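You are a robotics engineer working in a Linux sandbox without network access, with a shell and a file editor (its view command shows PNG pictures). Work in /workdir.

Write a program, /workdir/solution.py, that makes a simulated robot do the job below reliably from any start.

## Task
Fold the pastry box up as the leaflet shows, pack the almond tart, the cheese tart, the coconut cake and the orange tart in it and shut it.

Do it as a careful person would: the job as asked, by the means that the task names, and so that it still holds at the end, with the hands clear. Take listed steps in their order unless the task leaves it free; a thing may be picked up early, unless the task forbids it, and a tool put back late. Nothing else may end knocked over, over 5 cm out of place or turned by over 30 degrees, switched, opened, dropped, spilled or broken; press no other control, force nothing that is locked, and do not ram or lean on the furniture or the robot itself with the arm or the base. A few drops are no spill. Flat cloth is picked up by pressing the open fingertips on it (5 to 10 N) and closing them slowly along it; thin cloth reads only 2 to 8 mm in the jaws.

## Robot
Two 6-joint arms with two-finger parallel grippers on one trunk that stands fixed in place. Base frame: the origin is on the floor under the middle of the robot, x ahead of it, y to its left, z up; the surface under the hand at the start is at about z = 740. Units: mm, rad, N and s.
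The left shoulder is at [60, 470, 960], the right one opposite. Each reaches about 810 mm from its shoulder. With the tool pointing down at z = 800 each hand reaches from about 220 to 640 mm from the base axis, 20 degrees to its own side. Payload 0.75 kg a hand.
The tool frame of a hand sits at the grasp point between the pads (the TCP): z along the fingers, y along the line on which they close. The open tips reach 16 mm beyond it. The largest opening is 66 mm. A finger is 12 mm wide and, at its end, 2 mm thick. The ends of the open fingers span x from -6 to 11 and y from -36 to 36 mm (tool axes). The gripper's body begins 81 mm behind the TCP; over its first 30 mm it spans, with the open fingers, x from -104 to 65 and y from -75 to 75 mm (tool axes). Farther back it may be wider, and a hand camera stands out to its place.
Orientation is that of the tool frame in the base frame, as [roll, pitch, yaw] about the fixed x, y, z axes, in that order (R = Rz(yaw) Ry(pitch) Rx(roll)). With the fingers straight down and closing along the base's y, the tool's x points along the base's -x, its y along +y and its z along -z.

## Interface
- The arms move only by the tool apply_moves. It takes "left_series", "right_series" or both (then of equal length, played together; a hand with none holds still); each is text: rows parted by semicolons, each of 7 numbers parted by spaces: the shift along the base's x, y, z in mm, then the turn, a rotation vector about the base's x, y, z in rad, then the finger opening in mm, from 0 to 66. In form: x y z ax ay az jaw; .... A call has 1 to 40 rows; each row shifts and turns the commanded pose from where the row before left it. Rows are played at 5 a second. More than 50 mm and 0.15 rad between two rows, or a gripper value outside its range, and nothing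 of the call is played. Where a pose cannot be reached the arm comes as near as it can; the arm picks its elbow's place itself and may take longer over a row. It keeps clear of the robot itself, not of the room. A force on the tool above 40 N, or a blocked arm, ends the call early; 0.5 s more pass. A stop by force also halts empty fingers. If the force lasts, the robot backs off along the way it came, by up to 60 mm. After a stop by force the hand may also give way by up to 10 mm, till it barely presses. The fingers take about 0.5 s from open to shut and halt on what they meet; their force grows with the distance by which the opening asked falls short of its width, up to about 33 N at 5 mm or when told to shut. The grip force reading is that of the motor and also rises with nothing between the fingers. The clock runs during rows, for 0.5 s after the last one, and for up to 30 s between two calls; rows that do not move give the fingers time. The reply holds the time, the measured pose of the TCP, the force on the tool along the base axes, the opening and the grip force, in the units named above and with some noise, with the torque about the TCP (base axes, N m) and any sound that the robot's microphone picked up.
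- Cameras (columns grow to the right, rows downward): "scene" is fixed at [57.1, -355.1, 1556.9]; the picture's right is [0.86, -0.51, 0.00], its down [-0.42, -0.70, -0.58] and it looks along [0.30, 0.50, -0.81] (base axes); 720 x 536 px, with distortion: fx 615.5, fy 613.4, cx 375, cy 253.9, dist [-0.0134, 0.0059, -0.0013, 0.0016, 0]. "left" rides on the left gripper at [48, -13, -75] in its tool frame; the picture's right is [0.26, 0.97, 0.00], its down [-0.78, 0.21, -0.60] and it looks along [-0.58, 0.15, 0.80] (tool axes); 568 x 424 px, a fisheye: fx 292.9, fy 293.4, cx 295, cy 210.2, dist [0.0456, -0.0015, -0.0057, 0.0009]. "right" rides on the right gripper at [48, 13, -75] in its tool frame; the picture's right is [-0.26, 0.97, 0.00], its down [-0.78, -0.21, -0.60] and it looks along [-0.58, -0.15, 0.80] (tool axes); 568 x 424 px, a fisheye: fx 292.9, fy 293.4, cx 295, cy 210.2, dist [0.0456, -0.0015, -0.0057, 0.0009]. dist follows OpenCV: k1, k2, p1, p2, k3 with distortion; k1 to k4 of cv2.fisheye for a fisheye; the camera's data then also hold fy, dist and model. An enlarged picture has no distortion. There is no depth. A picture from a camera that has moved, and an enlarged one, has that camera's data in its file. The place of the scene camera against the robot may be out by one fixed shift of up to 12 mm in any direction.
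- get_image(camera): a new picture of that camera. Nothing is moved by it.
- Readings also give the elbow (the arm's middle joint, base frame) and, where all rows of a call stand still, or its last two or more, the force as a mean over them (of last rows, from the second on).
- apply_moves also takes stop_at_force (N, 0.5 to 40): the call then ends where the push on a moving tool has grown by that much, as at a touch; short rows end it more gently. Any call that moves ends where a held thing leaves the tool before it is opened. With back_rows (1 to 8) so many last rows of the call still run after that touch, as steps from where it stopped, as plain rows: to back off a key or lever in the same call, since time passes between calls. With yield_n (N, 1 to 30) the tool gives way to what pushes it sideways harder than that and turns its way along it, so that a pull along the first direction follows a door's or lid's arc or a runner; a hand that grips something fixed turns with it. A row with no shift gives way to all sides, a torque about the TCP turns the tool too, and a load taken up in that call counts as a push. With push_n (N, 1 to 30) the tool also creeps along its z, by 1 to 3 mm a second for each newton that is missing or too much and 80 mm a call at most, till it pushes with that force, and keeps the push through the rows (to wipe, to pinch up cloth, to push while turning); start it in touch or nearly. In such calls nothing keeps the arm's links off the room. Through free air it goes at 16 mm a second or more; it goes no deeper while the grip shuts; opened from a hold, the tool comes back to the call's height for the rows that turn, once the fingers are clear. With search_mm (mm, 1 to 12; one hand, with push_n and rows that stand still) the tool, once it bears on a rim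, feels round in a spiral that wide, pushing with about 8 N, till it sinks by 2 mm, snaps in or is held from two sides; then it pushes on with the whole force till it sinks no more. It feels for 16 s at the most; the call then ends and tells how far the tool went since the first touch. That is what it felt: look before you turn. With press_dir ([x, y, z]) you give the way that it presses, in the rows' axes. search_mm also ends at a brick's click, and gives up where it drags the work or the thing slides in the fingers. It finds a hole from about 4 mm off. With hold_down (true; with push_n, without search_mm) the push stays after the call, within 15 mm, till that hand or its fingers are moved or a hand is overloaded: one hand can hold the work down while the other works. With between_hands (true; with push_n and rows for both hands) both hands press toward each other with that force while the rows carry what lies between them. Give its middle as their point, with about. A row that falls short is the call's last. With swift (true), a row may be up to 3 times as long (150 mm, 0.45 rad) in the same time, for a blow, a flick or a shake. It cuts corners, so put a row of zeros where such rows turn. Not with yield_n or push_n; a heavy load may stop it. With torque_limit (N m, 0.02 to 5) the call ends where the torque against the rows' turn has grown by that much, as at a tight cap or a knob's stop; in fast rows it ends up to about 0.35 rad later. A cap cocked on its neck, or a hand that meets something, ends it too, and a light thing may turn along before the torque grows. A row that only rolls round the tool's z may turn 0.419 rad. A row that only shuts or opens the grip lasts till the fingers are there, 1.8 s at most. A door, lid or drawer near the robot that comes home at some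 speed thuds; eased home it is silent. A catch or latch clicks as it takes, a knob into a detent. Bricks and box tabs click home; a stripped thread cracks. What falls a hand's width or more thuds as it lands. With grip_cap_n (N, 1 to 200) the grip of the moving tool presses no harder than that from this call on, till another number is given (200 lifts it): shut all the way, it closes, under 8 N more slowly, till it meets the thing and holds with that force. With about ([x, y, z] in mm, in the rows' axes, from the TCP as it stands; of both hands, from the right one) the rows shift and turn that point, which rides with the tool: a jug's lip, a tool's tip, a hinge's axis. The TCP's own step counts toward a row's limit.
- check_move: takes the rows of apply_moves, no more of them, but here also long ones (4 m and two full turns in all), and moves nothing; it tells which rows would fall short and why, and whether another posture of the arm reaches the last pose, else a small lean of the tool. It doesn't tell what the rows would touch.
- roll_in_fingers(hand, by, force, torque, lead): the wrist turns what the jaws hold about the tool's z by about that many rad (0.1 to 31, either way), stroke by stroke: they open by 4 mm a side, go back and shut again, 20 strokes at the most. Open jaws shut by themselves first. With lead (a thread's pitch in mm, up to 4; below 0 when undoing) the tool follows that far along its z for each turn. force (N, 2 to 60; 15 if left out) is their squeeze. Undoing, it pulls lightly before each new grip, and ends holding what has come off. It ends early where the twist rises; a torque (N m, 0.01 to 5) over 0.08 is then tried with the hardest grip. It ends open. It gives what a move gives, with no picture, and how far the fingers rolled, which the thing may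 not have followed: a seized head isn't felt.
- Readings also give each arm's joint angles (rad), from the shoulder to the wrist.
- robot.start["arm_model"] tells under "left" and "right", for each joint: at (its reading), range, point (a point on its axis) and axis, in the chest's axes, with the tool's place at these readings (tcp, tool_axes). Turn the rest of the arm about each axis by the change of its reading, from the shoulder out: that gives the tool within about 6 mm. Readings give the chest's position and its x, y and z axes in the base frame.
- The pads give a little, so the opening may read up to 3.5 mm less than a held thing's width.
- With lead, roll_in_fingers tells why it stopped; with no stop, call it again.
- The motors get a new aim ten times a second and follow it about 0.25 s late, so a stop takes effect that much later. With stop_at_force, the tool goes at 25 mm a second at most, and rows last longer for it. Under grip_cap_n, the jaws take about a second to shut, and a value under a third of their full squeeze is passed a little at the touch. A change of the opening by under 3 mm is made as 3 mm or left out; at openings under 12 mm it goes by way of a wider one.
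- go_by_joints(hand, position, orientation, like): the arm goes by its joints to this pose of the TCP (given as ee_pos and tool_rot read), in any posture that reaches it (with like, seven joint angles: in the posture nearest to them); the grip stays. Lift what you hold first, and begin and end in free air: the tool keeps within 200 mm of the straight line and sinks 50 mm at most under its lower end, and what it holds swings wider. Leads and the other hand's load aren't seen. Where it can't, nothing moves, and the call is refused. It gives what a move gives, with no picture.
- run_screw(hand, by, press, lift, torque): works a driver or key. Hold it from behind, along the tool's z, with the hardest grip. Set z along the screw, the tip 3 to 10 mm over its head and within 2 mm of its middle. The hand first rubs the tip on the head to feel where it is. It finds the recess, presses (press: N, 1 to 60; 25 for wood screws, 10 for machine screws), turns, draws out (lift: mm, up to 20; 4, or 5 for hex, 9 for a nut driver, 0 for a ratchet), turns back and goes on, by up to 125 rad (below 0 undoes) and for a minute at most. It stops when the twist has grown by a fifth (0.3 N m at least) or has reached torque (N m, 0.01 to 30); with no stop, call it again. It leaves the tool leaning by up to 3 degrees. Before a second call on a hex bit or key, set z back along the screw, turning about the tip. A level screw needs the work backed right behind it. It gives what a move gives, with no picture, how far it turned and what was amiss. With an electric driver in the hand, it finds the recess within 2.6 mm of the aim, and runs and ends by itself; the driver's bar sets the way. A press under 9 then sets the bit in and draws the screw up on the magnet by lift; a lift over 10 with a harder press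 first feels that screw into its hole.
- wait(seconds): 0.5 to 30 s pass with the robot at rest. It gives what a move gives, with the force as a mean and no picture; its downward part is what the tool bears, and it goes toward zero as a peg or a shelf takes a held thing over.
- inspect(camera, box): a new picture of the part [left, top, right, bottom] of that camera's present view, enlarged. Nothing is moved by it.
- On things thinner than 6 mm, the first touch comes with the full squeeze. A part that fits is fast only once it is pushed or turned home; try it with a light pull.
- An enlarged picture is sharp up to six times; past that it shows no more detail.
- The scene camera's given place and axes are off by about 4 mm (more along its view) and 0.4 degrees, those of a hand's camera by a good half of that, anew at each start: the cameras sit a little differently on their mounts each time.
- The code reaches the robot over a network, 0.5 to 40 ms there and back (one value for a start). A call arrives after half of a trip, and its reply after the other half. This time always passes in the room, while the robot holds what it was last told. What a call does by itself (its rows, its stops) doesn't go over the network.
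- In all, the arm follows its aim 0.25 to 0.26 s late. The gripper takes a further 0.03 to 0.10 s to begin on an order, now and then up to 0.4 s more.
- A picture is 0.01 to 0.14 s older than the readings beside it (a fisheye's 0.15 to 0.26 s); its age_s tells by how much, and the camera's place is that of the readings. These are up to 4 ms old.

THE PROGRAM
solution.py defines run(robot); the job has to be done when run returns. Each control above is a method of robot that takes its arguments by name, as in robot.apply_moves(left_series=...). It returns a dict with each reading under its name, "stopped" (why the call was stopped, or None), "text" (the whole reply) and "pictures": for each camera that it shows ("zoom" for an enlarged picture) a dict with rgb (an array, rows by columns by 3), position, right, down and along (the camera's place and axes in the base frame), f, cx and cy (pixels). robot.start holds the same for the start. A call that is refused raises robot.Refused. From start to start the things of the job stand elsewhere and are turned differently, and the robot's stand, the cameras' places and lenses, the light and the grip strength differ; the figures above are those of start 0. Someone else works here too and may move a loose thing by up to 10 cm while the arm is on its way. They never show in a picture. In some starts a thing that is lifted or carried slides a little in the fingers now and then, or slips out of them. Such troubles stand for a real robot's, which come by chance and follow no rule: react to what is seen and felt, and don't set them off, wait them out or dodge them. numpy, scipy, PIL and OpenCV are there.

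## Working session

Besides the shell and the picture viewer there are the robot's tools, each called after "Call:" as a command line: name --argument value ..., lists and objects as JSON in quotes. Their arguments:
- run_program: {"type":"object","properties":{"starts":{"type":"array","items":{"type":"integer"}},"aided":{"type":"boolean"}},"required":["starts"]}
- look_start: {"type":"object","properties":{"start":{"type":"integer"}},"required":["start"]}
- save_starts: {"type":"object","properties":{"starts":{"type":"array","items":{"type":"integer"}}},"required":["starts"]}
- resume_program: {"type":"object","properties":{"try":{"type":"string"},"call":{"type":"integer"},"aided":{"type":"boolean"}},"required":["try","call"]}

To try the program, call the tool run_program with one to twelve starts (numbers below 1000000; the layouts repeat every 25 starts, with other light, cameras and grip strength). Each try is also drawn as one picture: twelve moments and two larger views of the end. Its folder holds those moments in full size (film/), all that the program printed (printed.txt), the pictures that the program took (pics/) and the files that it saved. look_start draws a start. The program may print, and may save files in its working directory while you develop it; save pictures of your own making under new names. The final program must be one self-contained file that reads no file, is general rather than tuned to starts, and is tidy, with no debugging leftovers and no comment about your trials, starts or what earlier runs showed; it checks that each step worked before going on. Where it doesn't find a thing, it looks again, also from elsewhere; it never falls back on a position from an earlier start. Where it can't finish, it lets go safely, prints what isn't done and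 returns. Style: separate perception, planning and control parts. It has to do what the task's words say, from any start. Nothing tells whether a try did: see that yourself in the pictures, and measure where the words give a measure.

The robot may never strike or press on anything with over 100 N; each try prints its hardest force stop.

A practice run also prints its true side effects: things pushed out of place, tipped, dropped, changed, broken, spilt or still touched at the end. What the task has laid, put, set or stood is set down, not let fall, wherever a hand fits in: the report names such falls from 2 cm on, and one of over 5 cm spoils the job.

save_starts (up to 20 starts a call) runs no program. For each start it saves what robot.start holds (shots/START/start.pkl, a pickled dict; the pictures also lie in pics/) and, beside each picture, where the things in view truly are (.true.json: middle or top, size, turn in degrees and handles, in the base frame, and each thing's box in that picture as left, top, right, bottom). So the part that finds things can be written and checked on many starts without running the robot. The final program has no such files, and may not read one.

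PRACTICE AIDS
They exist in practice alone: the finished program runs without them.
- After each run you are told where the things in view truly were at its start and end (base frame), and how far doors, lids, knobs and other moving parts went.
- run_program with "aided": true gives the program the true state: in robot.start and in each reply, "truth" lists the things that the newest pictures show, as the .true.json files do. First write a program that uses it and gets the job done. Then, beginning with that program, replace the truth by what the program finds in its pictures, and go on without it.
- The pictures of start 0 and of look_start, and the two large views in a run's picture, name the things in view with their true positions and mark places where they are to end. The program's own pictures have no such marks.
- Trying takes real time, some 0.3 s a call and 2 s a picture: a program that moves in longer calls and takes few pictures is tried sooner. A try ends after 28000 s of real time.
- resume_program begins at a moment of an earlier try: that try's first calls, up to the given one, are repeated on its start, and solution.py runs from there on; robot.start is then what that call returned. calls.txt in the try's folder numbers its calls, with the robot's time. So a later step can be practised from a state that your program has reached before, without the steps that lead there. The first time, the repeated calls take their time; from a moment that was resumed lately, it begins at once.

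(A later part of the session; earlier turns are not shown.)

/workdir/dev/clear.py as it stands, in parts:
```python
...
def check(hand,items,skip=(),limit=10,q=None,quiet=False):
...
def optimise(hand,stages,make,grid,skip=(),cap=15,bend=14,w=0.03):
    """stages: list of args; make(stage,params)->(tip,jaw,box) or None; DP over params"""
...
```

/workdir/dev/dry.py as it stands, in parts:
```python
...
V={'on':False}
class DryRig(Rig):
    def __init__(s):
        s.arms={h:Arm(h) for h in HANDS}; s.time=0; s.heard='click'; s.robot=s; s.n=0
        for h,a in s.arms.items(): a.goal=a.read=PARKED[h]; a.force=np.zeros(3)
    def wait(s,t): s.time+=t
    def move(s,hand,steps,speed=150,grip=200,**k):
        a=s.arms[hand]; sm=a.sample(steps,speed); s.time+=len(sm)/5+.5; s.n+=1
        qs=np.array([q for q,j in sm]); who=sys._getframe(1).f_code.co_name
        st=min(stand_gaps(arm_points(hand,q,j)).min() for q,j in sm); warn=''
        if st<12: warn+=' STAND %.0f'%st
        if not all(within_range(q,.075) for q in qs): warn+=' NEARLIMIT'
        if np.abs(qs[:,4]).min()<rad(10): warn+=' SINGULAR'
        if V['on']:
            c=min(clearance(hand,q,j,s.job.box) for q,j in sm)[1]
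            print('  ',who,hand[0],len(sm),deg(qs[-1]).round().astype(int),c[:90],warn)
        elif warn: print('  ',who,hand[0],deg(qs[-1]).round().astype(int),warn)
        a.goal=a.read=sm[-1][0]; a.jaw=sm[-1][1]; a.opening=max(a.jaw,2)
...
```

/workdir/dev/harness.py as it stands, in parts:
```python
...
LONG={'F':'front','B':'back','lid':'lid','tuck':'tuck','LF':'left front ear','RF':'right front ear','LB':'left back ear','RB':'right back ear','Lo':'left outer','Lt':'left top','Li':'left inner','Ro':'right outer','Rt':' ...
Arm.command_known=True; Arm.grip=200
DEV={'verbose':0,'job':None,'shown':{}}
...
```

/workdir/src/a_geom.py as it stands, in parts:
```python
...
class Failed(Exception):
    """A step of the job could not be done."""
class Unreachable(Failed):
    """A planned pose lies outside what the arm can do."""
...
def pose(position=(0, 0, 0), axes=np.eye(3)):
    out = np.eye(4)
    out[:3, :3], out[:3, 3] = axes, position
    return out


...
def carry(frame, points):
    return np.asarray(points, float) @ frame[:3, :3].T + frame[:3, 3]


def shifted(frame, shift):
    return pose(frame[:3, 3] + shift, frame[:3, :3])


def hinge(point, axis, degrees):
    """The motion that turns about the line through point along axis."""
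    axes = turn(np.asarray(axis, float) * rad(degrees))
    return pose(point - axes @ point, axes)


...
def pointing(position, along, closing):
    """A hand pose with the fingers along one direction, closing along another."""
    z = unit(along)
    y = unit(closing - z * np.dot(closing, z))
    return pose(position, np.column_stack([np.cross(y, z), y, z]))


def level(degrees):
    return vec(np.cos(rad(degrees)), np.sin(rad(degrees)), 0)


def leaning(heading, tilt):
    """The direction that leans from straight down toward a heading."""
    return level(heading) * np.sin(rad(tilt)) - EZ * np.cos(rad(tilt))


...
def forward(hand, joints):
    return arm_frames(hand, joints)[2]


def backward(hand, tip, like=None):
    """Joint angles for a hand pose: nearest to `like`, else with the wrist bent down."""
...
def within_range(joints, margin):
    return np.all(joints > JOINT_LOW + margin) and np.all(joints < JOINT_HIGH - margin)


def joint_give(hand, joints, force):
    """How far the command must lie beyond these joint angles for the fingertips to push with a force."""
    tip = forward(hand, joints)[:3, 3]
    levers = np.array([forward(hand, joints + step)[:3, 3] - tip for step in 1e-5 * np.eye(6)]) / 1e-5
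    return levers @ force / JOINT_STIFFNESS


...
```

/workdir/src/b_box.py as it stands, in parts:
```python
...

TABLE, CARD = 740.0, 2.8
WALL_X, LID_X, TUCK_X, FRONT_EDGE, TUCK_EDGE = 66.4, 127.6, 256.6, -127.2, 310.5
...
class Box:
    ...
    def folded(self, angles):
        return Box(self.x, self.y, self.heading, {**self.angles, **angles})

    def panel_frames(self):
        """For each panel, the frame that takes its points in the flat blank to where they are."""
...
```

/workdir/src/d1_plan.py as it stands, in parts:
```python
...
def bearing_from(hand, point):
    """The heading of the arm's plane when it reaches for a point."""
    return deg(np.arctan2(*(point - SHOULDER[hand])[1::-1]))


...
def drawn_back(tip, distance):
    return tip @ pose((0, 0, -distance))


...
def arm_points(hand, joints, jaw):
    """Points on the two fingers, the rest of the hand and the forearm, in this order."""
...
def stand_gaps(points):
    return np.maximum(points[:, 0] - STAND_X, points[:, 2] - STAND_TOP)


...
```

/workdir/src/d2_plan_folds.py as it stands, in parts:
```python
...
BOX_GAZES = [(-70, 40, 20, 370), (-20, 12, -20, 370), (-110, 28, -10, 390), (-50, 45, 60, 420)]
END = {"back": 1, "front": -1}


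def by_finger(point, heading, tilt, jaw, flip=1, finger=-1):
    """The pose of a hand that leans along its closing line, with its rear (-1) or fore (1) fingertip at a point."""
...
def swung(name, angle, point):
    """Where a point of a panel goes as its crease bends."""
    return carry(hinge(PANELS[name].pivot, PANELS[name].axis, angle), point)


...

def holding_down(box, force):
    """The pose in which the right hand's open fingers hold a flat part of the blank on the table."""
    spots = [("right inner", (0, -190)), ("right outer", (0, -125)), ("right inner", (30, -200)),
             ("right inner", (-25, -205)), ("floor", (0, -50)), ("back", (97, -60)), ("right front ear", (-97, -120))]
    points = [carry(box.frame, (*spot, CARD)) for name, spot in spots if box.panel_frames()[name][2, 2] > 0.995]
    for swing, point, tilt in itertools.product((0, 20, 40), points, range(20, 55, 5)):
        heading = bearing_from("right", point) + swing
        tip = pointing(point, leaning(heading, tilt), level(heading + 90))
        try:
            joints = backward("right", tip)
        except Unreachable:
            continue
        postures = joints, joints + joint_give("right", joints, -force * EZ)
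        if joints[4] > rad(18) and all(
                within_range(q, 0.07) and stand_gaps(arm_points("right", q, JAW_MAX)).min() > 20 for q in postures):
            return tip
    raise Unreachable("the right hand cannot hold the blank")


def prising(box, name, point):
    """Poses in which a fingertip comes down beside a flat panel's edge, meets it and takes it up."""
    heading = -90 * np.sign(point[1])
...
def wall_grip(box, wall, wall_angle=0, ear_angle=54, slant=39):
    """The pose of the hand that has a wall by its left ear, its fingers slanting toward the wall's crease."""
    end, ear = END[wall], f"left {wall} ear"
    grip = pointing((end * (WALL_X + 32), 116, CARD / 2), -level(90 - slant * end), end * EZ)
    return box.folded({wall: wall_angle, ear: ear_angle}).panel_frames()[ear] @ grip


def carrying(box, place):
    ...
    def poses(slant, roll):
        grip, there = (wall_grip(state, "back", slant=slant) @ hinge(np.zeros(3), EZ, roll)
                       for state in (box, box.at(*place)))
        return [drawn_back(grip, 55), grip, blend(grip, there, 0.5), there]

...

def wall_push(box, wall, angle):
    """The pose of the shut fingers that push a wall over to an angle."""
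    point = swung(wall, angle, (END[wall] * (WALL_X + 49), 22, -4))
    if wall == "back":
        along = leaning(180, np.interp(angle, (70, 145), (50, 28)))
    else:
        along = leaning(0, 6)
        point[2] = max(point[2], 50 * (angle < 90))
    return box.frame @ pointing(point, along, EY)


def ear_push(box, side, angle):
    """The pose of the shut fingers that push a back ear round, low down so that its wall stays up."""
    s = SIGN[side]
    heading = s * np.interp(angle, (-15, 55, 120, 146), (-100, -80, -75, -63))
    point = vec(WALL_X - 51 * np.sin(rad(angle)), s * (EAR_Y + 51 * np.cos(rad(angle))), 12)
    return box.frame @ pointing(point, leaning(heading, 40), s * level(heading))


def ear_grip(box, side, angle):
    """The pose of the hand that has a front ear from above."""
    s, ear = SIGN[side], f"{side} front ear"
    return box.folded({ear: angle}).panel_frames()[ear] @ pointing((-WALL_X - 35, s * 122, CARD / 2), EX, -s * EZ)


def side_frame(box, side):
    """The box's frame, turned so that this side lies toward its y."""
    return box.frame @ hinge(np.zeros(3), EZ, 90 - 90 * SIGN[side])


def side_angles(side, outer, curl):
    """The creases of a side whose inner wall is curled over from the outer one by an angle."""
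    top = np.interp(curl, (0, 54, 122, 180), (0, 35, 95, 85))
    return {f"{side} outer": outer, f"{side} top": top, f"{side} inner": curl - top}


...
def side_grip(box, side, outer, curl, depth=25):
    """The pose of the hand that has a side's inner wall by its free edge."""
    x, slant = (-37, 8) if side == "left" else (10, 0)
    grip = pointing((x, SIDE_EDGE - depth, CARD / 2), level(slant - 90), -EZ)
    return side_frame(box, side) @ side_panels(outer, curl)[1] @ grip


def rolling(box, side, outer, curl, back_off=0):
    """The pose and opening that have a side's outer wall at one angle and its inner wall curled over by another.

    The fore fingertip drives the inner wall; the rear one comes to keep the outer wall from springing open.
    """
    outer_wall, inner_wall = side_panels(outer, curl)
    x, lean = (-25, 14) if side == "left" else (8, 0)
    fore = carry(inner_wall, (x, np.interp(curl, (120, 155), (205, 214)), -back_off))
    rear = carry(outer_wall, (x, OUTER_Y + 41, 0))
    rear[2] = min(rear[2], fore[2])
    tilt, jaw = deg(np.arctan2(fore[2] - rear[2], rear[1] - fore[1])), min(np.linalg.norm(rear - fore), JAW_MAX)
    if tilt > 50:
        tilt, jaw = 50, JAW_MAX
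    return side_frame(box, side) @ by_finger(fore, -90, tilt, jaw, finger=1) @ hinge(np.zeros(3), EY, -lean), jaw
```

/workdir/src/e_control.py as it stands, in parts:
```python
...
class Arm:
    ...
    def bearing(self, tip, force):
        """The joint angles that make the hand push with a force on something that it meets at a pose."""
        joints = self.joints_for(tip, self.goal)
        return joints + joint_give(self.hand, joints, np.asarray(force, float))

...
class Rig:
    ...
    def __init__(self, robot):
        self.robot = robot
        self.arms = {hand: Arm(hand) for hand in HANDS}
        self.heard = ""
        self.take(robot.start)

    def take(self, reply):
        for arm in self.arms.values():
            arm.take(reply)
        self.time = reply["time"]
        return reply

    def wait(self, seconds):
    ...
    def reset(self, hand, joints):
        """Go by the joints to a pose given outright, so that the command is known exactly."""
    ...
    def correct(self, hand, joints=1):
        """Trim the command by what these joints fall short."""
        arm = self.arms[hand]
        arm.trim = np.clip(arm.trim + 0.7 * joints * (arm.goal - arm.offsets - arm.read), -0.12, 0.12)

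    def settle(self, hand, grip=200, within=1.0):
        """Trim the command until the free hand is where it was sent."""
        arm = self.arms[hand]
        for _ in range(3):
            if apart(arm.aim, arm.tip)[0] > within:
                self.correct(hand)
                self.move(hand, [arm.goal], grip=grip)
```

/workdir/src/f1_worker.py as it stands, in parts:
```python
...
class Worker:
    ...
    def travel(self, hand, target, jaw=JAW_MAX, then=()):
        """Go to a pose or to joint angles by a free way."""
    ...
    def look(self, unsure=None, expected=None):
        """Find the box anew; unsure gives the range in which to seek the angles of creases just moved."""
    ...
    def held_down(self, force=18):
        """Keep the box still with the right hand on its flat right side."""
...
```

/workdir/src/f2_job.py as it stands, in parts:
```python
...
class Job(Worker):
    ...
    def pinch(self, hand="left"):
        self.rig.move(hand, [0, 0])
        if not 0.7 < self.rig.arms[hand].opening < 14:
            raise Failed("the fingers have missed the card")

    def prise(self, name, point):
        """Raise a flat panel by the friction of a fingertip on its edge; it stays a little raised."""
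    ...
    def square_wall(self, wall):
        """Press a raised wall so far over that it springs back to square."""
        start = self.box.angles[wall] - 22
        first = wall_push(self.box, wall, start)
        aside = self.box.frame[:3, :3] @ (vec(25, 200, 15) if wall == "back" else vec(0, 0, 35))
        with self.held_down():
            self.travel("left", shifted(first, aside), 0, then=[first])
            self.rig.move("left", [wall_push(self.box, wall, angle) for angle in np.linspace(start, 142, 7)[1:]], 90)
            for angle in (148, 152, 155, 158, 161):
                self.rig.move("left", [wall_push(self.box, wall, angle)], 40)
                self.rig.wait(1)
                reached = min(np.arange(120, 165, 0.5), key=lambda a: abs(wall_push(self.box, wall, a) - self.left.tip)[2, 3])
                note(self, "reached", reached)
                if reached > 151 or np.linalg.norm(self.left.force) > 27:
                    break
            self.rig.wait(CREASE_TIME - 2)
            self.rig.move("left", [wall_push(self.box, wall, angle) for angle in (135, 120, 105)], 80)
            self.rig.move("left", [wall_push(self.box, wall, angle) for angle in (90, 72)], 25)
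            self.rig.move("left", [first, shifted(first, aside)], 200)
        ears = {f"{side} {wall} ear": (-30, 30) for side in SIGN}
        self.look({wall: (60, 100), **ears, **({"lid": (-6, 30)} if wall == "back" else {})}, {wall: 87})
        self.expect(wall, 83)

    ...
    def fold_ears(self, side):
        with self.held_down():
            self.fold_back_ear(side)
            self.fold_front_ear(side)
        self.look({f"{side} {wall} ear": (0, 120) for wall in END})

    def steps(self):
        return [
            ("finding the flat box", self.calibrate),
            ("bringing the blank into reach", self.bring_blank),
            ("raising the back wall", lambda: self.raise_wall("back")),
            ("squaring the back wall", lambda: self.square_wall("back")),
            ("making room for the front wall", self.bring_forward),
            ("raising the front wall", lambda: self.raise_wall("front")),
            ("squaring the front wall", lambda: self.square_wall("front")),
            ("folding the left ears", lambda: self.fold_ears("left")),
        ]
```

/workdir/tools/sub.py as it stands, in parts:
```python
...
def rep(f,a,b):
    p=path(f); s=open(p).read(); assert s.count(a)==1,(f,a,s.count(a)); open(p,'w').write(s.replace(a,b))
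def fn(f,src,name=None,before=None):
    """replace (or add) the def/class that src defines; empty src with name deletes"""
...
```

```bash
cd /workdir
cat > /tmp/e.py <<'E'
from sub import *
rep('e_control','''        self.time = reply["time"]
''','''        self.time = reply["time"]
        self.clicks += reply["text"].count("click")
''')
rep('e_control','self.heard = ""','self.clicks = 0')
rep('dev/harness.py',"Arm.grip=200","Arm.grip=200; Rig.clicks=0")
fn('d2','''
def holding_down(box, force):
    """The pose in which the right hand's open fingers press the box on the table, by a flat part or a finished side."""
    spots = [("right inner", (0, -190)), ("right outer", (0, -125)), ("right inner", (30, -200)),
             ("right inner", (-25, -205)), ("floor", (0, -50)), ("back", (97, -60)), ("right front ear", (-97, -120))]
    points = [carry(box.frame, (*spot, CARD)) for name, spot in spots if box.panel_frames()[name][2, 2] > 0.995]
    options = [(point, bearing_from("right", point) + swing) for swing in (0, 20, 40) for point in points]
    if box.frame[1, 1] < 0:
        options = [(carry(box.frame, (-18, EAR_Y, RIM)), box.heading - 90)]
    for (point, heading), tilt in itertools.product(options, range(25, 55, 5)):
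        tip = pointing(point, leaning(heading, tilt), level(heading + 90))
        try:
            joints = backward("right", tip)
        except Unreachable:
            continue
        postures = joints, joints + joint_give("right", joints, -force * EZ)
        if joints[4] > rad(18) and all(
                within_range(q, 0.07) and stand_gaps(arm_points("right", q, JAW_MAX)).min() > 20 for q in postures):
            return tip @ pose((-4, 0, 0))
    raise Unreachable("the right hand cannot hold the box")
''')
rep('b_box','TABLE, CARD = 740.0, 2.8','TABLE, CARD, RIM = 740.0, 2.8, 64.0')
fn('d2','''
def wall_push(box, wall, angle):
    """The pose of the shut fingers that push a wall over to an angle."""
    point = swung(wall, angle, (END[wall] * (WALL_X + 49), 65 if wall == "back" else 22, -4))
    if wall == "back":
        return box.frame @ pointing(point, leaning(-150, np.interp(angle, (70, 145), (50, 28))), level(120))
    point[2] = max(point[2], 50 * (angle < 90))
    return box.frame @ pointing(point, leaning(0, 6), EY)
''')
fn('d2','''
def lid_push(box, angle):
    """The pose of the shut fingers that tip the upright lid forward."""
    point = carry(box.folded({"back": 91, "lid": angle}).panel_frames()["lid"], (245, 60, -3))
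    return pointing(point, leaning(box.heading - 100, 60), level(box.heading))
''',before='side_frame')
fn('d2','''
def over_wall(box, side, height):
    """The pose of the hand astride a finished side."""
    x, lean = ROLLING_SPOT[side]
    return side_frame(box, side) @ pointing((x, EAR_Y, height), leaning(0, lean), EY)
''')
rep('d2','x, lean = (-25, 14) if side == "left" else (8, 0)','x, lean = ROLLING_SPOT[side]')
rep('d2','''END = {"back": 1, "front": -1}
''','''END = {"back": 1, "front": -1}
# Where along each side the hand works, and how far it leans so as to clear the lid.
ROLLING_SPOT = {"left": (-25, 14), "right": (8, 0)}
''')
fn('f2','''
    def balance_lid(self):
        """Set the lid a little forward, so that its weight no longer pulls the back wall over."""
        lean = 88 - self.box.angles["back"] - self.box.angles["lid"]
        if lean > 4.5:
            start = lid_push(self.box, -2 * lean - 12)
            aside = 100 * self.box.frame[:3, 1]
            self.travel("left", shifted(start, aside), 0, then=[start])
            way = [lid_push(self.box, angle) for angle in (0, 10, min(2 + 2.3 * lean, 24), 8, -8)]
            self.rig.move("left", [*way, shifted(way[-1], aside)], 100)
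''',before='steps')
fn('f2','''
    def curl_side(self, side):
        """Take a side by its free edge and break its creases in.

        A push toward the box meanwhile makes the crease beside the outer wall take the bend; only so do the tabs reach down to their slots.
        """
        def grip(*angles):
            return side_grip(self.box, side, *angles)

        outward = side_frame(self.box, side)[:3, 1]
        fork = grip(0, 54, 32)
        self.travel("left", shifted(fork, 30 * outward + 8 * EZ), then=[fork])
        self.rig.move("left", [(grip(0, 54, 27), 33), (grip(0, 54), 3)], 20)
        self.pinch()
        for curl in (62, 80, 100, 122):
            self.rig.move("left", [self.left.bearing(grip(0, curl), -5.5 * outward - 4 * EZ)])
        self.rig.wait(6)
        self.rig.move("left", [grip(outer, 124 - outer) for outer in (22, 44, 66)])
        self.rig.wait(6)
        rest = grip(36, 58)
        self.rig.move("left", [grip(50, 58), rest, 30, drawn_back(rest, 50)])
        self.box = self.box.folded(side_angles(side, 36, 58))
''',before='steps')
fn('f2','''
    def roll_side(self, side):
        """Roll a side up, over its ears and down, and pinch it until its tabs click into the floor."""
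        first, jaw = rolling(self.box, side, 33, 52, 14)
        self.travel("left", shifted(first, 35 * side_frame(self.box, side)[:3, 1]), jaw, then=[first])
        for part in (((46, 62), (60, 68), (74, 76)), ((85, 84), (88, 95)), ((88, 110), (88, 125)), ((88, 140), (89, 155))):
            self.rig.move("left", [rolling(self.box, side, *angles) for angles in part], 60)
            self.rig.correct("left", SIDEWAYS_JOINTS)
        low, jaw = rolling(self.box, side, 89, 157)
        self.rig.move("left", [(shifted(low, -3 * EZ), jaw)], 30)
        clicks, height = self.rig.clicks, self.left.tip[2, 3] - TABLE
        for lift in (2, 6, 10):
            self.rig.move("left", [(over_wall(self.box, side, height + lift), 0), 0, 0], 30)
            if self.left.opening < 12:
                break
        for drop, grip in ((1, 5), (4, 3), (7, 3)):
            self.rig.move("left", [over_wall(self.box, side, height - drop), 0], 20, grip)
            if self.rig.clicks > clicks:
                break
        self.rig.move("left", [20, 40, over_wall(self.box, side, RIM + 25)])
        if self.rig.clicks == clicks:
            raise Failed(f"the tabs of the {side} side have not clicked")
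        self.box = self.box.folded(side_angles(side, 90, 180))
        ridge = over_wall(self.box, side, RIM) @ pose((0, -2, 0))
        self.rig.move("left", [(shifted(ridge, 10 * EZ), 0)])
        self.rig.settle("left")
        self.rig.move("left", [ridge, self.left.bearing(ridge, -12 * EZ)], 30)
        self.rig.move("left", [shifted(ridge, 50 * EZ)])
''',before='steps')
fn('f2','''
    def fold_side(self, side):
        with self.held_down():
            if side == "left":
                self.balance_lid()
            self.prise(f"{side} inner", (0, SIGN[side] * SIDE_EDGE))
            self.look({f"{side} inner": (0, 45), "lid": (-9, 21)}, side_angles(side, 1, 20))
            self.curl_side(side)
            self.roll_side(side)
        self.look()
''',before='steps')
fn('f2','''
    def turn_round(self):
        """Turn the box by its finished side, so that the other one comes to the left hand."""
        self.travel("left", over_wall(self.box, "left", RIM + 30), 40)
        self.rig.move("left", [over_wall(self.box, "left", 30)], 100)
        self.pinch()
        x, y, heading = RIGHT_SIDE_PLACE
        for place in np.linspace(self.box.place, (x, y, heading - 360), 9)[1:]:
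            self.box = self.box.at(place[0] - 48 * np.sin(rad(place[2])) * (place[2] > -180), *place[1:])
            self.rig.move("left", [over_wall(self.box, "left", 31)], 100)
        self.box = self.box.at(*RIGHT_SIDE_PLACE)
        self.rig.move("left", [40, over_wall(self.box, "left", RIM + 30)])
        self.look()
''',before='steps')
rep('f2','''self.fold_ears("left")),
''','''self.fold_ears("left")),
            ("folding the left side", lambda: self.fold_side("left")),
            ("turning the box round", self.turn_round),
            ("folding the right ears", lambda: self.fold_ears("right")),
            ("folding the right side", lambda: self.fold_side("right")),
''')
rep('dev/dry.py',"s.heard='click';","s.clicks=0;")
rep('dev/dry.py',"s.n+=1\n","s.n+=1; s.clicks+=1\n")
rep('dev/dry.py',"    def wait(s,t)","    def reset(s,*a): pass\n    def wait(s,t)")
rep('dev/dry.py',"        if V['on']:\n","""        o=s.arms[OTHER[hand]]; from scipy.spatial import cKDTree; T=cKDTree(arm_points(o.hand,o.goal,o.jaw)); d=min(T.query(arm_points(hand,q,j))[0].min() for q,j in sm)
        if d<45: warn+=' ARMS %.0f'%d
        if V['on']:
""")
E
tools/py /tmp/e.py && tools/py dev/dry.py 8 3 2>&1 | cut -c1-150
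```

```text
layout 3
## 8 folding the left side t=296
   travel r 18 [66 54 62  0 39  0]  
   held_down r 7 [66 58 64  0 40  0] f/table -37 f/right inner 1 
   travel l 8 [ -6  30 107  14  49 -36]  
   prise l 2 [ -6  32 108  15  47 -37] f/table -2 f/left inner 5 f/left top 9 
   prise l 6 [ -1  32 109  20  48 -36] f/table -4 f/left inner 0 
   prise l 3 [  1  25 110  20  53 -32] d405/left wing 5 
   prise l 3 [ -8  25 105  13  56 -35]  
   travel l 6 [-28 -13 130  32  88 -42]  
   travel l 8 [ 10 -40 139   7  71 -37]  
   travel l 11 [-19  31 113  39  60 -64] f/left inner -1 f/table 6 
   curl_side l 3 [-19  31 113  38  61 -63] f/left inner -1 
   pinch l 2 [-19  31 113  38  61 -63]  
   curl_side l 1 [-13  26 118  36  54 -59]  
   curl_side l 3 [ -3  17 126  24  37 -41]  
   curl_side l 5 [ 13  14 132 -16  27   6]  
   curl_side l 5 [ 30  20 132 -55  38  55] f/left front ear -1 f/front 0 
   curl_side l 4 [ 36  12 129 -47  51  48] f/left front ear 4 f/front 9 
   curl_side l 11 [  8  -1 128  -3  44 -10]  
   travel l 15 [-25  35 107  47  74 -67]  
   roll_side l 10 [-13  28 122  57  64 -69] f/left inner -1 f/left top 1 f/left outer 6 
   roll_side l 7 [  3  15 132  47  36 -54] f/left inner -1 f/left top 6 
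   roll_side l 7 [ 18  12 134   2  19  -4] f/left inner -1 f/left front ear 4 
   roll_side l 3 [ 17  17 135   3  14  -6] rail/left inner -1 f/left front ear 4 f/front 6 f/left outer 6 
   roll_side l 1 [ 16  18 135   4  14  -7] rail/left inner -1 f/left outer 3 f/front 4 f/left front ear 4 f/floor 8 
   roll_side l 4 [ 14  17 135   5  14 -11] f/left front ear -1 rail/left inner 1 f/front 6 f/left outer 8 f/floor 10 
   roll_side l 2 [ 14  18 135   6  14 -11] f/left front ear -1 rail/left inner 1 f/front 3 f/left outer 6 f/floor 7 f/table 9 
   roll_side l 5 [ 14   4 132   3  30  -8] f/left inner -1 f/left outer -1 rail/left inner 1 f/front 3 f/floor 7 f/table 9 
   roll_side l 1 [ 15   6 133   3  27  -7] f/left top 8 f/left inner 8 f/left outer 9 
   roll_side l 5 [ 15   9 134   3  25  -8] f/left top -1 f/left inner -1 f/left front ear -1 f/left outer -0 
   roll_side l 2 [ 15   0 131   2  35  -7]  
   held_down r 4 [66 56 62  0 37  0] f/table -28 f/right inner -0 
   held_down r 3 [66 48 61  0 46  0]  
   travel r 16 [ 15 -10  90   0  90   0]  
   travel l 5 [ 10 -40 139   7  71 -37]  
   travel l 8 [-28 -13 130  32  88 -42]  
## 9 turning the box round t=368
   travel l 8 [ 14   3 132   3  31  -8]  
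   turn_round l 4 [ 14  14 134   4  17 -10]  
   pinch l 3 [ 14  14 134   4  17 -10] f/left front ear -1 f/left outer -0 f/left top -0 f/left inner -0 
   turn_round l 4 [ 12  23 118  15  28 -42] f/left front ear -1 f/left outer -0 f/left top -0 f/left inner -0 
   turn_round l 4 [ 13  30 104  17  38 -64] f/left front ear -1 f/left outer -0 f/left top -0 f/left inner -0 
   turn_round l 4 [ 16  37  90  17  49 -80] f/left front ear -1 f/left outer -0 f/left top -0 f/left inner -0 
   turn_round l 4 [ 21  43  79  16  59 -95] f/left front ear -1 f/left outer -0 f/left top -0 f/left inner -0 
   turn_round l 4 [  26   47   71   15   66 -110] f/left front ear -1 f/left outer -0 f/left top -0 f/left inner -0 
   turn_round l 4 [  33   48   68   13   71 -124] f/left front ear -1 f/left outer -0 f/left top -0 f/left inner -0 
   turn_round l 4 [  40   47   70   11   72 -138] f/left front ear -1 f/left outer -0 f/left top -0 f/left inner -0 
   turn_round l 4 [  46   46   73    7   73 -152] f/left front ear -1 f/left outer -0 f/left top -0 f/left inner -0 
   turn_round l 5 [  46   40   70    7   81 -151]  
   travel l 26 [ 25 -31 134   7  67 -34]  
   travel l 8 [-11  -8 125  35  85 -37]  
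## 10 folding the right ears t=393
   travel r 17 [ 60  57  45   8  54 -18]  
   held_down r 7 [ 60  60  47   6  55 -18] f/left outer -1 f/left front ear 1 f/left back ear 2 f/left top 2 f/left inner 5 
   travel l 6 [ -6  27 135  61  46 -64] f/right back ear 5 rail/right wing 6 
   fold_back_ear l 3 [  0  34 116  46  57 -56] f/right back ear -0 rail/right wing 4 f/right outer 8 
   fold_back_ear l 2 [  7  36 110  44  59 -53] f/right outer 8 
   fold_back_ear l 2 [ 12  36 110  45  59 -52] cube/right wing -1 f/floor 8 
   fold_back_ear l 2 [ 16  37 108  41  62 -55] cube/right wing -1 f/floor 8 
   fold_back_ear l 7 [ -3  29 106  37  71 -49] cube/right wing -1 f/floor 8 
   travel l 16 [21 29 90  0 64 95]  
   fold_front_ear l 3 [21 34 93  0 55 95]  
   pinch l 3 [21 34 93  0 55 95] f/right front ear -1 
FAILED folding the right ears a joint of the left arm ends before [ 25.  30. 102.   1.  52. 175.] ['fold_ears', 'fold_front_ear', 'move', 'sample', 'j
t 423.30000000000007
```

```bash
cd /workdir && cat > /tmp/k1.py <<'E'
from clear import *
b=Box(*RIGHT_SIDE_PLACE,{'front':88,'back':88,'lid':5,'left front ear':90,'left back ear':90,**side_angles('left',90,180)})
def ep(angle,roll,hs,tilt):
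    s=-1
    heading = s * np.interp(angle, (-15, 55, 120, 146), hs)
    point = vec(WALL_X - 51 * np.sin(rad(angle)), s * (EAR_Y + 51 * np.cos(rad(angle))), 12)
    return b.frame @ pointing(point, leaning(heading, tilt), s * level(heading))@hinge(np.zeros(3),EZ,roll)
res=[]
for roll in range(-120,121,30):
  for hs in ((-100,-80,-75,-63),(-110,-80,-65,-45),(-115,-85,-70,-55)):
    for tilt in (35,42,50):
        L=[(a,ep(a,roll,hs,tilt),0,b.folded({'right back ear':max(a+4,-20)})) for a in (-40,-15,10,35,60,90,120,146)]
        res.append((check('left',L,skip=['right back ear','floor','right outer','table'],quiet=True),roll,hs,tilt,L))
res.sort(key=lambda r:-r[0])
for r in res[:8]: print(r[:4])
check('left',res[0][4],limit=12)
for flip in (0,180):
    check('left',[(a,ear_grip(b,'right',a)@hinge(np.zeros(3),EZ,flip),3,b.folded({'right back ear':90,'right front ear':a})) for a in (-20,40,90,120,152)],skip=['right front ear'])
b=Box(*BACK_WALL_PLACE)
check('left',[(a,wall_push(b,'back',a),0,b.folded({'back':max(a,62)})) for a in (45,65,80,95,110,130,150)],limit=20)
E
tools/py /tmp/k1.py
```

```text
(np.float64(2.017926933241079), -90, (-100, -80, -75, -63), 42)
(np.float64(1.2777444434166911), -90, (-100, -80, -75, -63), 35)
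(np.float64(0.9883965288152581), 90, (-100, -80, -75, -63), 50)
(np.float64(0.8796211842842583), 0, (-110, -80, -65, -45), 42)
(np.float64(0.8543365636982116), 0, (-115, -85, -70, -55), 50)
(np.float64(0.5241476608218534), 0, (-110, -80, -65, -45), 35)
(np.float64(0.34832251652887325), 0, (-100, -80, -75, -63), 50)
(np.float64(0.15510809160350636), -60, (-100, -80, -75, -63), 35)
-40 [ -7  27 138  64  47  20]  f/right back ear -1 f/table 10
-15 [ -7  28 133  61  49  24]  f/right back ear -0 f/table 10 f/right outer 12
10 [ -5  31 125  53  53  29]  f/right back ear -1 f/right outer 7 f/table 10
35 [ -2  34 117  48  57  32]  f/right back ear -1 f/right outer 7 f/table 10
60 [  2  37 111  45  61  34]  f/right back ear -1 f/right outer 7 f/table 10
90 [  7  37 109  46  61  36]  f/right back ear -1 f/floor 7 f/right outer 7 f/table 10 d405/right inner 11
120 [ 10  37 110  47  60  36]  f/right back ear -1 rail/right front ear 2 f/floor 7 rail/right wing 8 d405/right inner 10 f/table 10
146 [ 14  38 107  41  64  34]  f/right back ear -1 rail/right wing 2 rail/front 4 f/floor 7 rail/right front ear 9 d405/right inner 10 f/table 10 d405/right top 11 f/right wing 12
-20 [21 35 91  0 55 76]  
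40 [ 23  30 101   0  51 138]  
90 [ 27  29 103   1  50 191] LIMIT d405/lid 2 d405/right wing 2 d405/tuck 5
120 [ 29  30 100   1  51 223] LIMIT d405/lid 3 d405/tuck 4 f/front 8
152 [ 30  33  96   1  53 257] LIMIT f/front 0
-20 [  22   35   92    0   55 -103]  
40 [ 23  31 100   0  52 -42]  
90 [ 26  30 101   1  51  11]  
120 [28 31 99  1 52 43]  
152 [29 33 96  1 53 76]  f/front -1
45 [ 5 52 77 25 95 25]  f/left wing -1 cube/left wing -1 cube/lid 0 f/lid 9 f/back 10 d405/table 13 f/left back ear 14
65 [ 5 49 82 25 94 25]  f/back -1 cube/lid -1 rail/left wing -1 f/lid -0 f/left wing 0 f/left back ear 10 cube/tuck 19
80 [ 5 44 88 24 90 24]  f/back -1 f/lid 0 f/left wing 3 cube/lid 3 cube/left wing 8 f/left back ear 12
95 [ 6 39 94 23 84 24]  f/back -1 f/lid 2 f/left wing 8 f/left back ear 15
110 [  7  35 101  22  78  24]  f/back 0 f/lid 4 f/left wing 12 f/left back ear 18
130 [  9  30 109  20  69  25]  f/back 2 f/lid 5 f/left wing 13 f/left back ear 19
150 [ 11  28 114  19  62  26]  f/back 3 f/lid 6 f/left wing 13 f/left back ear 19
```

```bash
cd /workdir && cat > /tmp/k1.py <<'E'
from clear import *
b=Box(*RIGHT_SIDE_PLACE,{'front':88,'back':88,'lid':5,'left front ear':90,'left back ear':90,**side_angles('left',90,180)})
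def ep(angle,p):
    heading,tilt,roll=p; s=-1
    if not -angle-100<=heading-90<=-angle+20+max(angle,0)*.9: return None
    point = vec(WALL_X - 51 * np.sin(rad(angle)), s * (EAR_Y + 51 * np.cos(rad(angle))), 12)
    return b.frame @ pointing(point, leaning(heading, tilt), s * level(heading))@hinge(np.zeros(3),EZ,roll),0,b.folded({'right back ear':angle+4})
optimise('left',(-15,20,55,90,120,146),ep,(range(10,121,10),(22,30,40),(-40,-20,0,20)),skip=['right back ear','floor','right outer','table'],cap=12)
b=Box(*BACK_WALL_PLACE)
def wp(angle,p):
    y,heading,tilt,roll=p
    point = swung('back', angle, (WALL_X + 46, y, -4))
    return b.frame @ pointing(point, leaning(heading, tilt), level(heading-90))@hinge(np.zeros(3),EZ,roll),0,b.folded({'back':max(angle+2,60)})
for y in (30,65): optimise('left',(38,65,90,120,150),wp,((y,),(-180,-165,-150,-135,-120),(25,35,45,55,62),(-60,-30,0,30)),skip=['back'],cap=14)
E
tools/py /tmp/k1.py; grep LOOK runs/037_start3/printed.txt | sed -n 3,4p
```

```text
-15 (60, 40, -40) [  2  35 114  31  65 -25] 
20 (50, 30, -40) [  8  34 109  23  62 -22] 
55 (50, 30, -40) [ 11  36 103  24  64 -19] 
90 (30, 22, -40) [ 21  36 100  14  63 -23] 
120 (20, 22, -40) [ 26  37  99  12  64 -26] rail/right front ear 9 cube/right wing 11 cube/lid 11
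146 (30, 30, -20) [ 25  38  99  20  68 -42] rail/right front ear 5 cube/right wing 5 cube/lid 8 d405/front 11
38 (30, -150, 45, -60) [ 9 50 80 25 89 88] rail/left wing 2 rail/lid 2 f/lid 2 f/left wing 7 body/tuck 10
65 (30, -180, 55, -60) [ 17  59  63  13 112  74] rail/lid -0 fore/tuck -0 f/lid 4 rail/left wing 5
90 (30, -165, 62, -60) [ 12  57  71  23 110  81] f/lid 11
120 (30, -165, 62, -60) [ 13  54  79  23 105  79] f/lid 12
150 (30, -165, 55, -60) [14 49 89 22 94 78] 
38 (65, -150, 45, -60) [ 5 49 81 23 90 85] rail/left wing 2 rail/lid 2 f/lid 2 f/left wing 5 body/tuck 14
65 (65, -180, 55, -30) [ 14  58  66  10 111  40] f/lid 3 fore/tuck 3 cube/lid 5 rail/left wing 7 f/left wing 11 d405/table 12
90 (65, -165, 62, -60) [  8  56  73  20 110  77] f/lid 11 f/left wing 13
120 (65, -165, 62, -60) [  9  53  81  20 105  76] f/lid 12 f/left wing 13
150 (65, -165, 55, -60) [10 48 91 18 94 75] f/left wing 14
  93 LOOK 0.87 [306.4 291.5  -7.4] [310. 293.  -8.] B=73 lid=-2(0) LB=8 RB=-2(0) 0.5s
  118 LOOK 0.82 [305.2 290.6  -7.2] [308. 293.  -7.] B=84(87) lid=4(0) LB=0(-4) RB=-14(-12) 0.5s
```

```bash
cd /workdir && cat > /tmp/k1.py <<'E'
from clear import *
b=Box(310,290,-5)
def wp(angle,y,heading,tilt,roll):
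    point = swung('back', angle, (WALL_X + 49, y, -4))
    return b.frame @ pointing(point, leaning(heading, tilt), level(heading-90))@hinge(np.zeros(3),EZ,roll)
res=[]
for y,h,t,r in itertools.product((50,70),(-165,-150,-135),(42,50,57),(-80,-60,-30,0)):
    L=[(a,wp(a,y,h,np.interp(a,(100,145),(t,32)),r),0,b.folded({'back':max(a+2,69)})) for a in (52,67,80,95,110,130,153)]
    res.append((check('left',L,skip=['back'],quiet=True),y,h,t,r,L))
res.sort(key=lambda r:-r[0])
for r in res[:6]: print(r[:5])
check('left',res[0][5],limit=22)
b=Box(*RIGHT_SIDE_PLACE,{'front':88,'back':88,'lid':5,'right front ear':-10,'left front ear':90,'left back ear':90,**side_angles('left',90,180)})
def ep(angle,heading,tilt,roll):
    s=-1
    point = vec(WALL_X - 51 * np.sin(rad(angle)), s * (EAR_Y + 51 * np.cos(rad(angle))), 12)
    return b.frame @ pointing(point, leaning(heading, tilt), s * level(heading))@hinge(np.zeros(3),EZ,roll)
A=(-35,0,40,75,110,146)
check('left',[(a,ep(a,*[np.interp(a,A,v) for v in((125,105,75,45,30,28),(42,40,35,28,25,27),(0,-10,-25,-35,-35,-28))]),0,b.folded({'right back ear':max(a+4,-14)})) for a in (-35,-18,0,20,40,57,75,92,110,130,146)],limit=12,skip=['floor','right outer','table'])
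E
tools/py /tmp/k1.py
```

```text
(np.float64(2.368168515053335), 70, -150, 57, -30)
(np.float64(1.0005279024866929), 70, -150, 57, -60)
(np.float64(0.5111878378128267), 70, -150, 50, -60)
(np.float64(0.5082156902242432), 70, -165, 57, -30)
(np.float64(-0.2198094137316957), 50, -165, 57, 0)
(np.float64(-0.2198094137316957), 70, -150, 57, 0)
52 [  4  57  70  25 105  54]  d405/table 3 rail/left wing 6 f/back 14 f/lid 15 f/left wing 17 f/left back ear 21
67 [  4  54  74  25 103  53]  f/back 1 f/lid 2 rail/left wing 2 f/left wing 4 d405/table 11 f/left back ear 11 cube/lid 20
80 [  4  52  78  25 102  53]  f/back 3 f/lid 5 rail/left wing 7 f/left wing 9 f/left back ear 13 d405/table 15
95 [  4  50  83  25 100  52]  f/back 4 f/lid 7 f/left wing 11 f/left back ear 13 d405/table 17
110 [ 5 44 90 23 93 51]  f/back 4 f/lid 8 f/left wing 12 f/left back ear 14
130 [  7  36 102  21  79  51]  f/back 5 f/lid 8 f/left wing 12 f/left back ear 15
153 [  9  31 111  19  67  52]  f/back 5 f/lid 10 f/left wing 11 f/left back ear 16
-35 [ -6  24 149  96  41 -80]  f/right back ear 8
-18 [ -7  25 142  78  42 -65]  f/right back ear -1
0 [ -5  27 133  64  45 -52]  f/right back ear -1 rail/right wing 5 f/right top 12
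20 [ -1  30 123  49  51 -38]  f/right back ear -1
40 [  4  33 113  38  57 -29]  f/right back ear -1
57 [  9  35 106  29  61 -25]  f/right back ear -1 cube/right wing 11
75 [ 15  37 101  22  64 -23]  f/right back ear -1
92 [ 19  38  99  19  65 -25]  f/right back ear -1
110 [ 23  38  98  16  65 -27]  f/right back ear 0
130 [ 25  37  99  17  66 -31]  f/right back ear -1 cube/right wing 9 cube/lid 10
146 [ 26  37 100  18  65 -34]  f/right back ear -1 cube/lid 1 cube/right wing 3 d405/front 11
```

```bash
cd /workdir && cat > /tmp/e.py <<'E'
from sub import *
fn('a_geom','''
def rolled(tip, degrees):
    return tip @ hinge(np.zeros(3), EZ, degrees)
''',before='level')
fn('d2','''
def wall_push(box, wall, angle):
    """The pose of the shut fingers that push a wall over to an angle."""
    point = swung(wall, angle, (END[wall] * (WALL_X + 49), 68 if wall == "back" else 22, -4))
    if wall == "back":
        return box.frame @ rolled(pointing(point, leaning(-150, np.interp(angle, (90, 145), (52, 32))), level(120)), -40)
    point[2] = max(point[2], 50 * (angle < 90))
    return box.frame @ pointing(point, leaning(0, 6), EY)
''')
fn('d2','''
def ear_push(box, side, angle):
    """The pose of the shut fingers that push a back ear round, low down so that its wall stays up."""
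    s, marks = SIGN[side], np.array(EAR_PUSH[side], float).T
    heading, tilt, roll = (np.interp(angle, marks[0], values) for values in marks[1:])
    point = vec(WALL_X - 51 * np.sin(rad(angle)), s * (EAR_Y + 51 * np.cos(rad(angle))), 12)
    return box.frame @ rolled(pointing(point, leaning(heading, tilt), s * level(heading)), roll)
''')
rep('d2','''ROLLING_SPOT = {"left": (-25, 14), "right": (8, 0)}
''','''ROLLING_SPOT = {"left": (-25, 14), "right": (8, 0)}
# A back ear's angle, and the heading, tilt and roll with which the hand then passes under the lid's wing.
EAR_PUSH = {"left": [(-15, -100, 40, 0), (55, -80, 40, 0), (120, -75, 40, 0), (146, -63, 40, 0)],
            "right": [(-35, 120, 42, 0), (0, 102, 42, -10), (40, 75, 35, -25), (75, 45, 28, -35),
                      (110, 30, 25, -35), (146, 25, 30, -28)]}
''')
rep('d2','''(wall_grip(state, "back", slant=slant) @ hinge(np.zeros(3), EZ, roll)
                       for state in (box, box.at(*place)))''','''(rolled(wall_grip(state, "back", slant=slant), roll) for state in (box, box.at(*place)))''')
rep('d2','s * 122, CARD / 2), EX, -s * EZ)','s * 122, CARD / 2), EX, -EZ)')
rep('d2','return box.frame @ hinge(np.zeros(3), EZ, 90 - 90 * SIGN[side])','return rolled(box.frame, 90 - 90 * SIGN[side])')
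fn('f2','''
    def turn_round(self):
        """Turn the box by its finished side, so that the other one comes to the left hand."""
        self.travel("left", over_wall(self.box, "left", RIM + 30), 40)
        self.rig.move("left", [over_wall(self.box, "left", 30)], 100)
        self.pinch()
        places = np.linspace(self.box.place, RIGHT_SIDE_PLACE - vec(0, 0, 360), 13)
        self.rig.move("left", [over_wall(self.box.at(*place), "left", 31) for place in places], 100)
        self.box = self.box.at(*RIGHT_SIDE_PLACE)
        self.rig.move("left", [40, over_wall(self.box, "left", RIM + 30)])
        self.look()
''')
rep('f2','start = self.box.angles[wall] - 22','start = self.box.angles[wall] - 20')
rep('f2','for angle in (148, 152, 155, 158, 161):','for angle in range(150, 167, 3):')
rep('f2','if reached > 151 or','if reached > 153.5 or')
E
tools/py /tmp/e.py && tools/py dev/dry.py 9 3 2>&1 | cut -c1-150
```

```text
layout 3
## 9 turning the box round t=374
   travel l 8 [ 14   3 132   3  31  -8]  
   turn_round l 4 [ 14  14 134   4  17 -10]  
   pinch l 3 [ 14  14 134   4  17 -10] f/left front ear -1 f/left outer -0 f/left top -0 f/left inner -0 
   turn_round l 37 [  46   46   73    7   73 -152] f/left front ear -1 f/left outer -0 f/left top -0 f/left inner -0 
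   turn_round l 5 [  46   40   70    7   81 -151]  
   travel l 26 [ 25 -31 134   7  67 -34]  
   travel l 8 [-11  -8 125  35  85 -37]  
## 10 folding the right ears t=397
   travel r 17 [ 60  57  45   8  54 -18]  
   held_down r 7 [ 60  60  47   6  55 -18] f/left outer -1 f/left front ear 1 f/left back ear 2 f/left top 2 f/left inner 5 
   travel l 7 [ -8  26 142  77  43 -68] f/right back ear 8 
   fold_back_ear l 6 [  4  33 113  38  57 -29] f/right back ear -1 f/right outer 7 
   fold_back_ear l 4 [ 17  37 100  20  65 -24] f/right outer 7 
   fold_back_ear l 4 [ 24  38  97  17  67 -31] f/floor 8 rail/right front ear 8 
   fold_back_ear l 2 [ 26  39  97  18  70 -37] rail/right front ear 6 f/floor 8 d405/front 10  ARMS 43
   fold_back_ear l 9 [  8  31  96  22  76 -21] rail/right front ear 7 f/floor 8 
   travel l 13 [ 22  29  90   0  64 -84]  
   fold_front_ear l 3 [ 22  34  93   0  55 -84]  
   pinch l 3 [ 22  34  93   0  55 -84] f/right front ear -1 
   fold_front_ear l 24 [29 34 94  1 55 76] f/right front ear -1  ARMS 42
   fold_front_ear l 13 [26 24 97  1 62 12] f/front 2  ARMS 42
   held_down r 4 [ 60  58  45   8  53 -18] f/left top -1 f/left outer -0 f/left inner 1 f/left front ear 2 f/left back ear 8  ARMS 45
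   held_down r 3 [ 60  54  37   7  65 -16]  
   travel r 15 [ 15 -10  90   0  90   0]  
   travel l 10 [-11  -8 125  35  85 -37]  
   travel l 8 [ 25 -31 134   7  67 -34]  
## 11 folding the right side t=459
   travel r 17 [ 60  57  45   8  54 -18]  
   held_down r 7 [ 60  60  47   6  55 -18] f/left outer -1 f/left front ear 1 f/left back ear 2 f/left top 2 f/left inner 5 
   travel l 12 [  5  27 113  17  43 -23]  
   prise l 2 [  5  29 113  18  41 -24] f/table -2 f/right inner 5 f/right top 9 
   prise l 6 [ 10  29 114  23  42 -23] f/table -2 f/right inner 2 f/right outer 10 f/right top 10 
   prise l 3 [ 12  22 114  23  47 -18]  
   prise l 3 [  3  21 112  15  50 -22]  
   travel l 5 [-11  -8 125  35  85 -37]  
   travel l 8 [ 25 -31 134   7  67 -34]  
   travel l 12 [ -3  34 107  41  59 -46] f/right inner 1 f/table 6 
   curl_side l 3 [ -4  33 107  40  60 -46] f/right inner -0 
   pinch l 2 [ -4  33 107  40  60 -46]  
   curl_side l 2 [  3  30 109  36  55 -38]  
   curl_side l 3 [ 14  25 112  18  46 -14]  
   curl_side l 3 [ 27  25 111  -8  46  19]  
   curl_side l 4 [ 39  33 105 -29  59  44] f/right front ear -1 f/right back ear -1  ARMS 28
   curl_side l 4 [ 42  29  99 -32  72  42] f/right front ear 7 f/right back ear 9  ARMS 13
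   curl_side l 9 [ 23  14 107  -5  60  10]   ARMS 26
   travel l 14 [-10  37 103  46  74 -52]  
   roll_side l 10 [  3  32 111  56  65 -50] f/right inner -1 f/right top 3 f/right outer 9 
   roll_side l 7 [ 18  24 112  32  47 -20] f/right inner -1 f/right top 7 
   roll_side l 6 [ 30  26 109   0  45  15] f/right inner -1 f/right front ear 5 f/right back ear 8  ARMS 38
   roll_side l 3 [ 29  28 110   0  42  14] rail/right inner -0 f/right front ear 4 f/right back ear 4 f/right outer 8  ARMS 39
   roll_side l 1 [ 29  29 110   0  41  14] rail/right inner -1 f/right front ear 4 f/right back ear 4 f/right outer 5 f/floor 9 
   roll_side l 4 [ 27  28 110   0  41  12] f/right back ear -1 f/right front ear -1 rail/right inner 1 f/right outer 9 
   roll_side l 2 [ 27  29 110   0  41  12] f/right back ear -1 f/right front ear -1 rail/right inner 1 f/right outer 7 f/floor 8 
   roll_side l 5 [ 27  19 108   0  53  12] f/right inner -1 f/right outer -0 rail/right inner 1 f/floor 8 
   roll_side l 1 [ 28  21 109   0  51  13] f/right top 10 f/right inner 10 
   roll_side l 5 [ 28  23 110   0  49  13] f/right top -1 f/right inner -0 f/right outer -0 f/right back ear 5 f/right front ear 5 
   roll_side l 2 [ 28  16 107   0  57  13]  
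   held_down r 4 [ 60  58  45   8  53 -18] f/left top -1 f/left outer -0 f/left inner 1 f/left front ear 2 f/left back ear 8  ARMS 44
   held_down r 3 [ 60  54  37   7  65 -16]   ARMS 43
   travel r 15 [ 15 -10  90   0  90   0]  
   travel l 11 [-11  -8 125  35  85 -37]  
   travel l 8 [ 25 -31 134   7  67 -34]  
t 531.6000000000001
```

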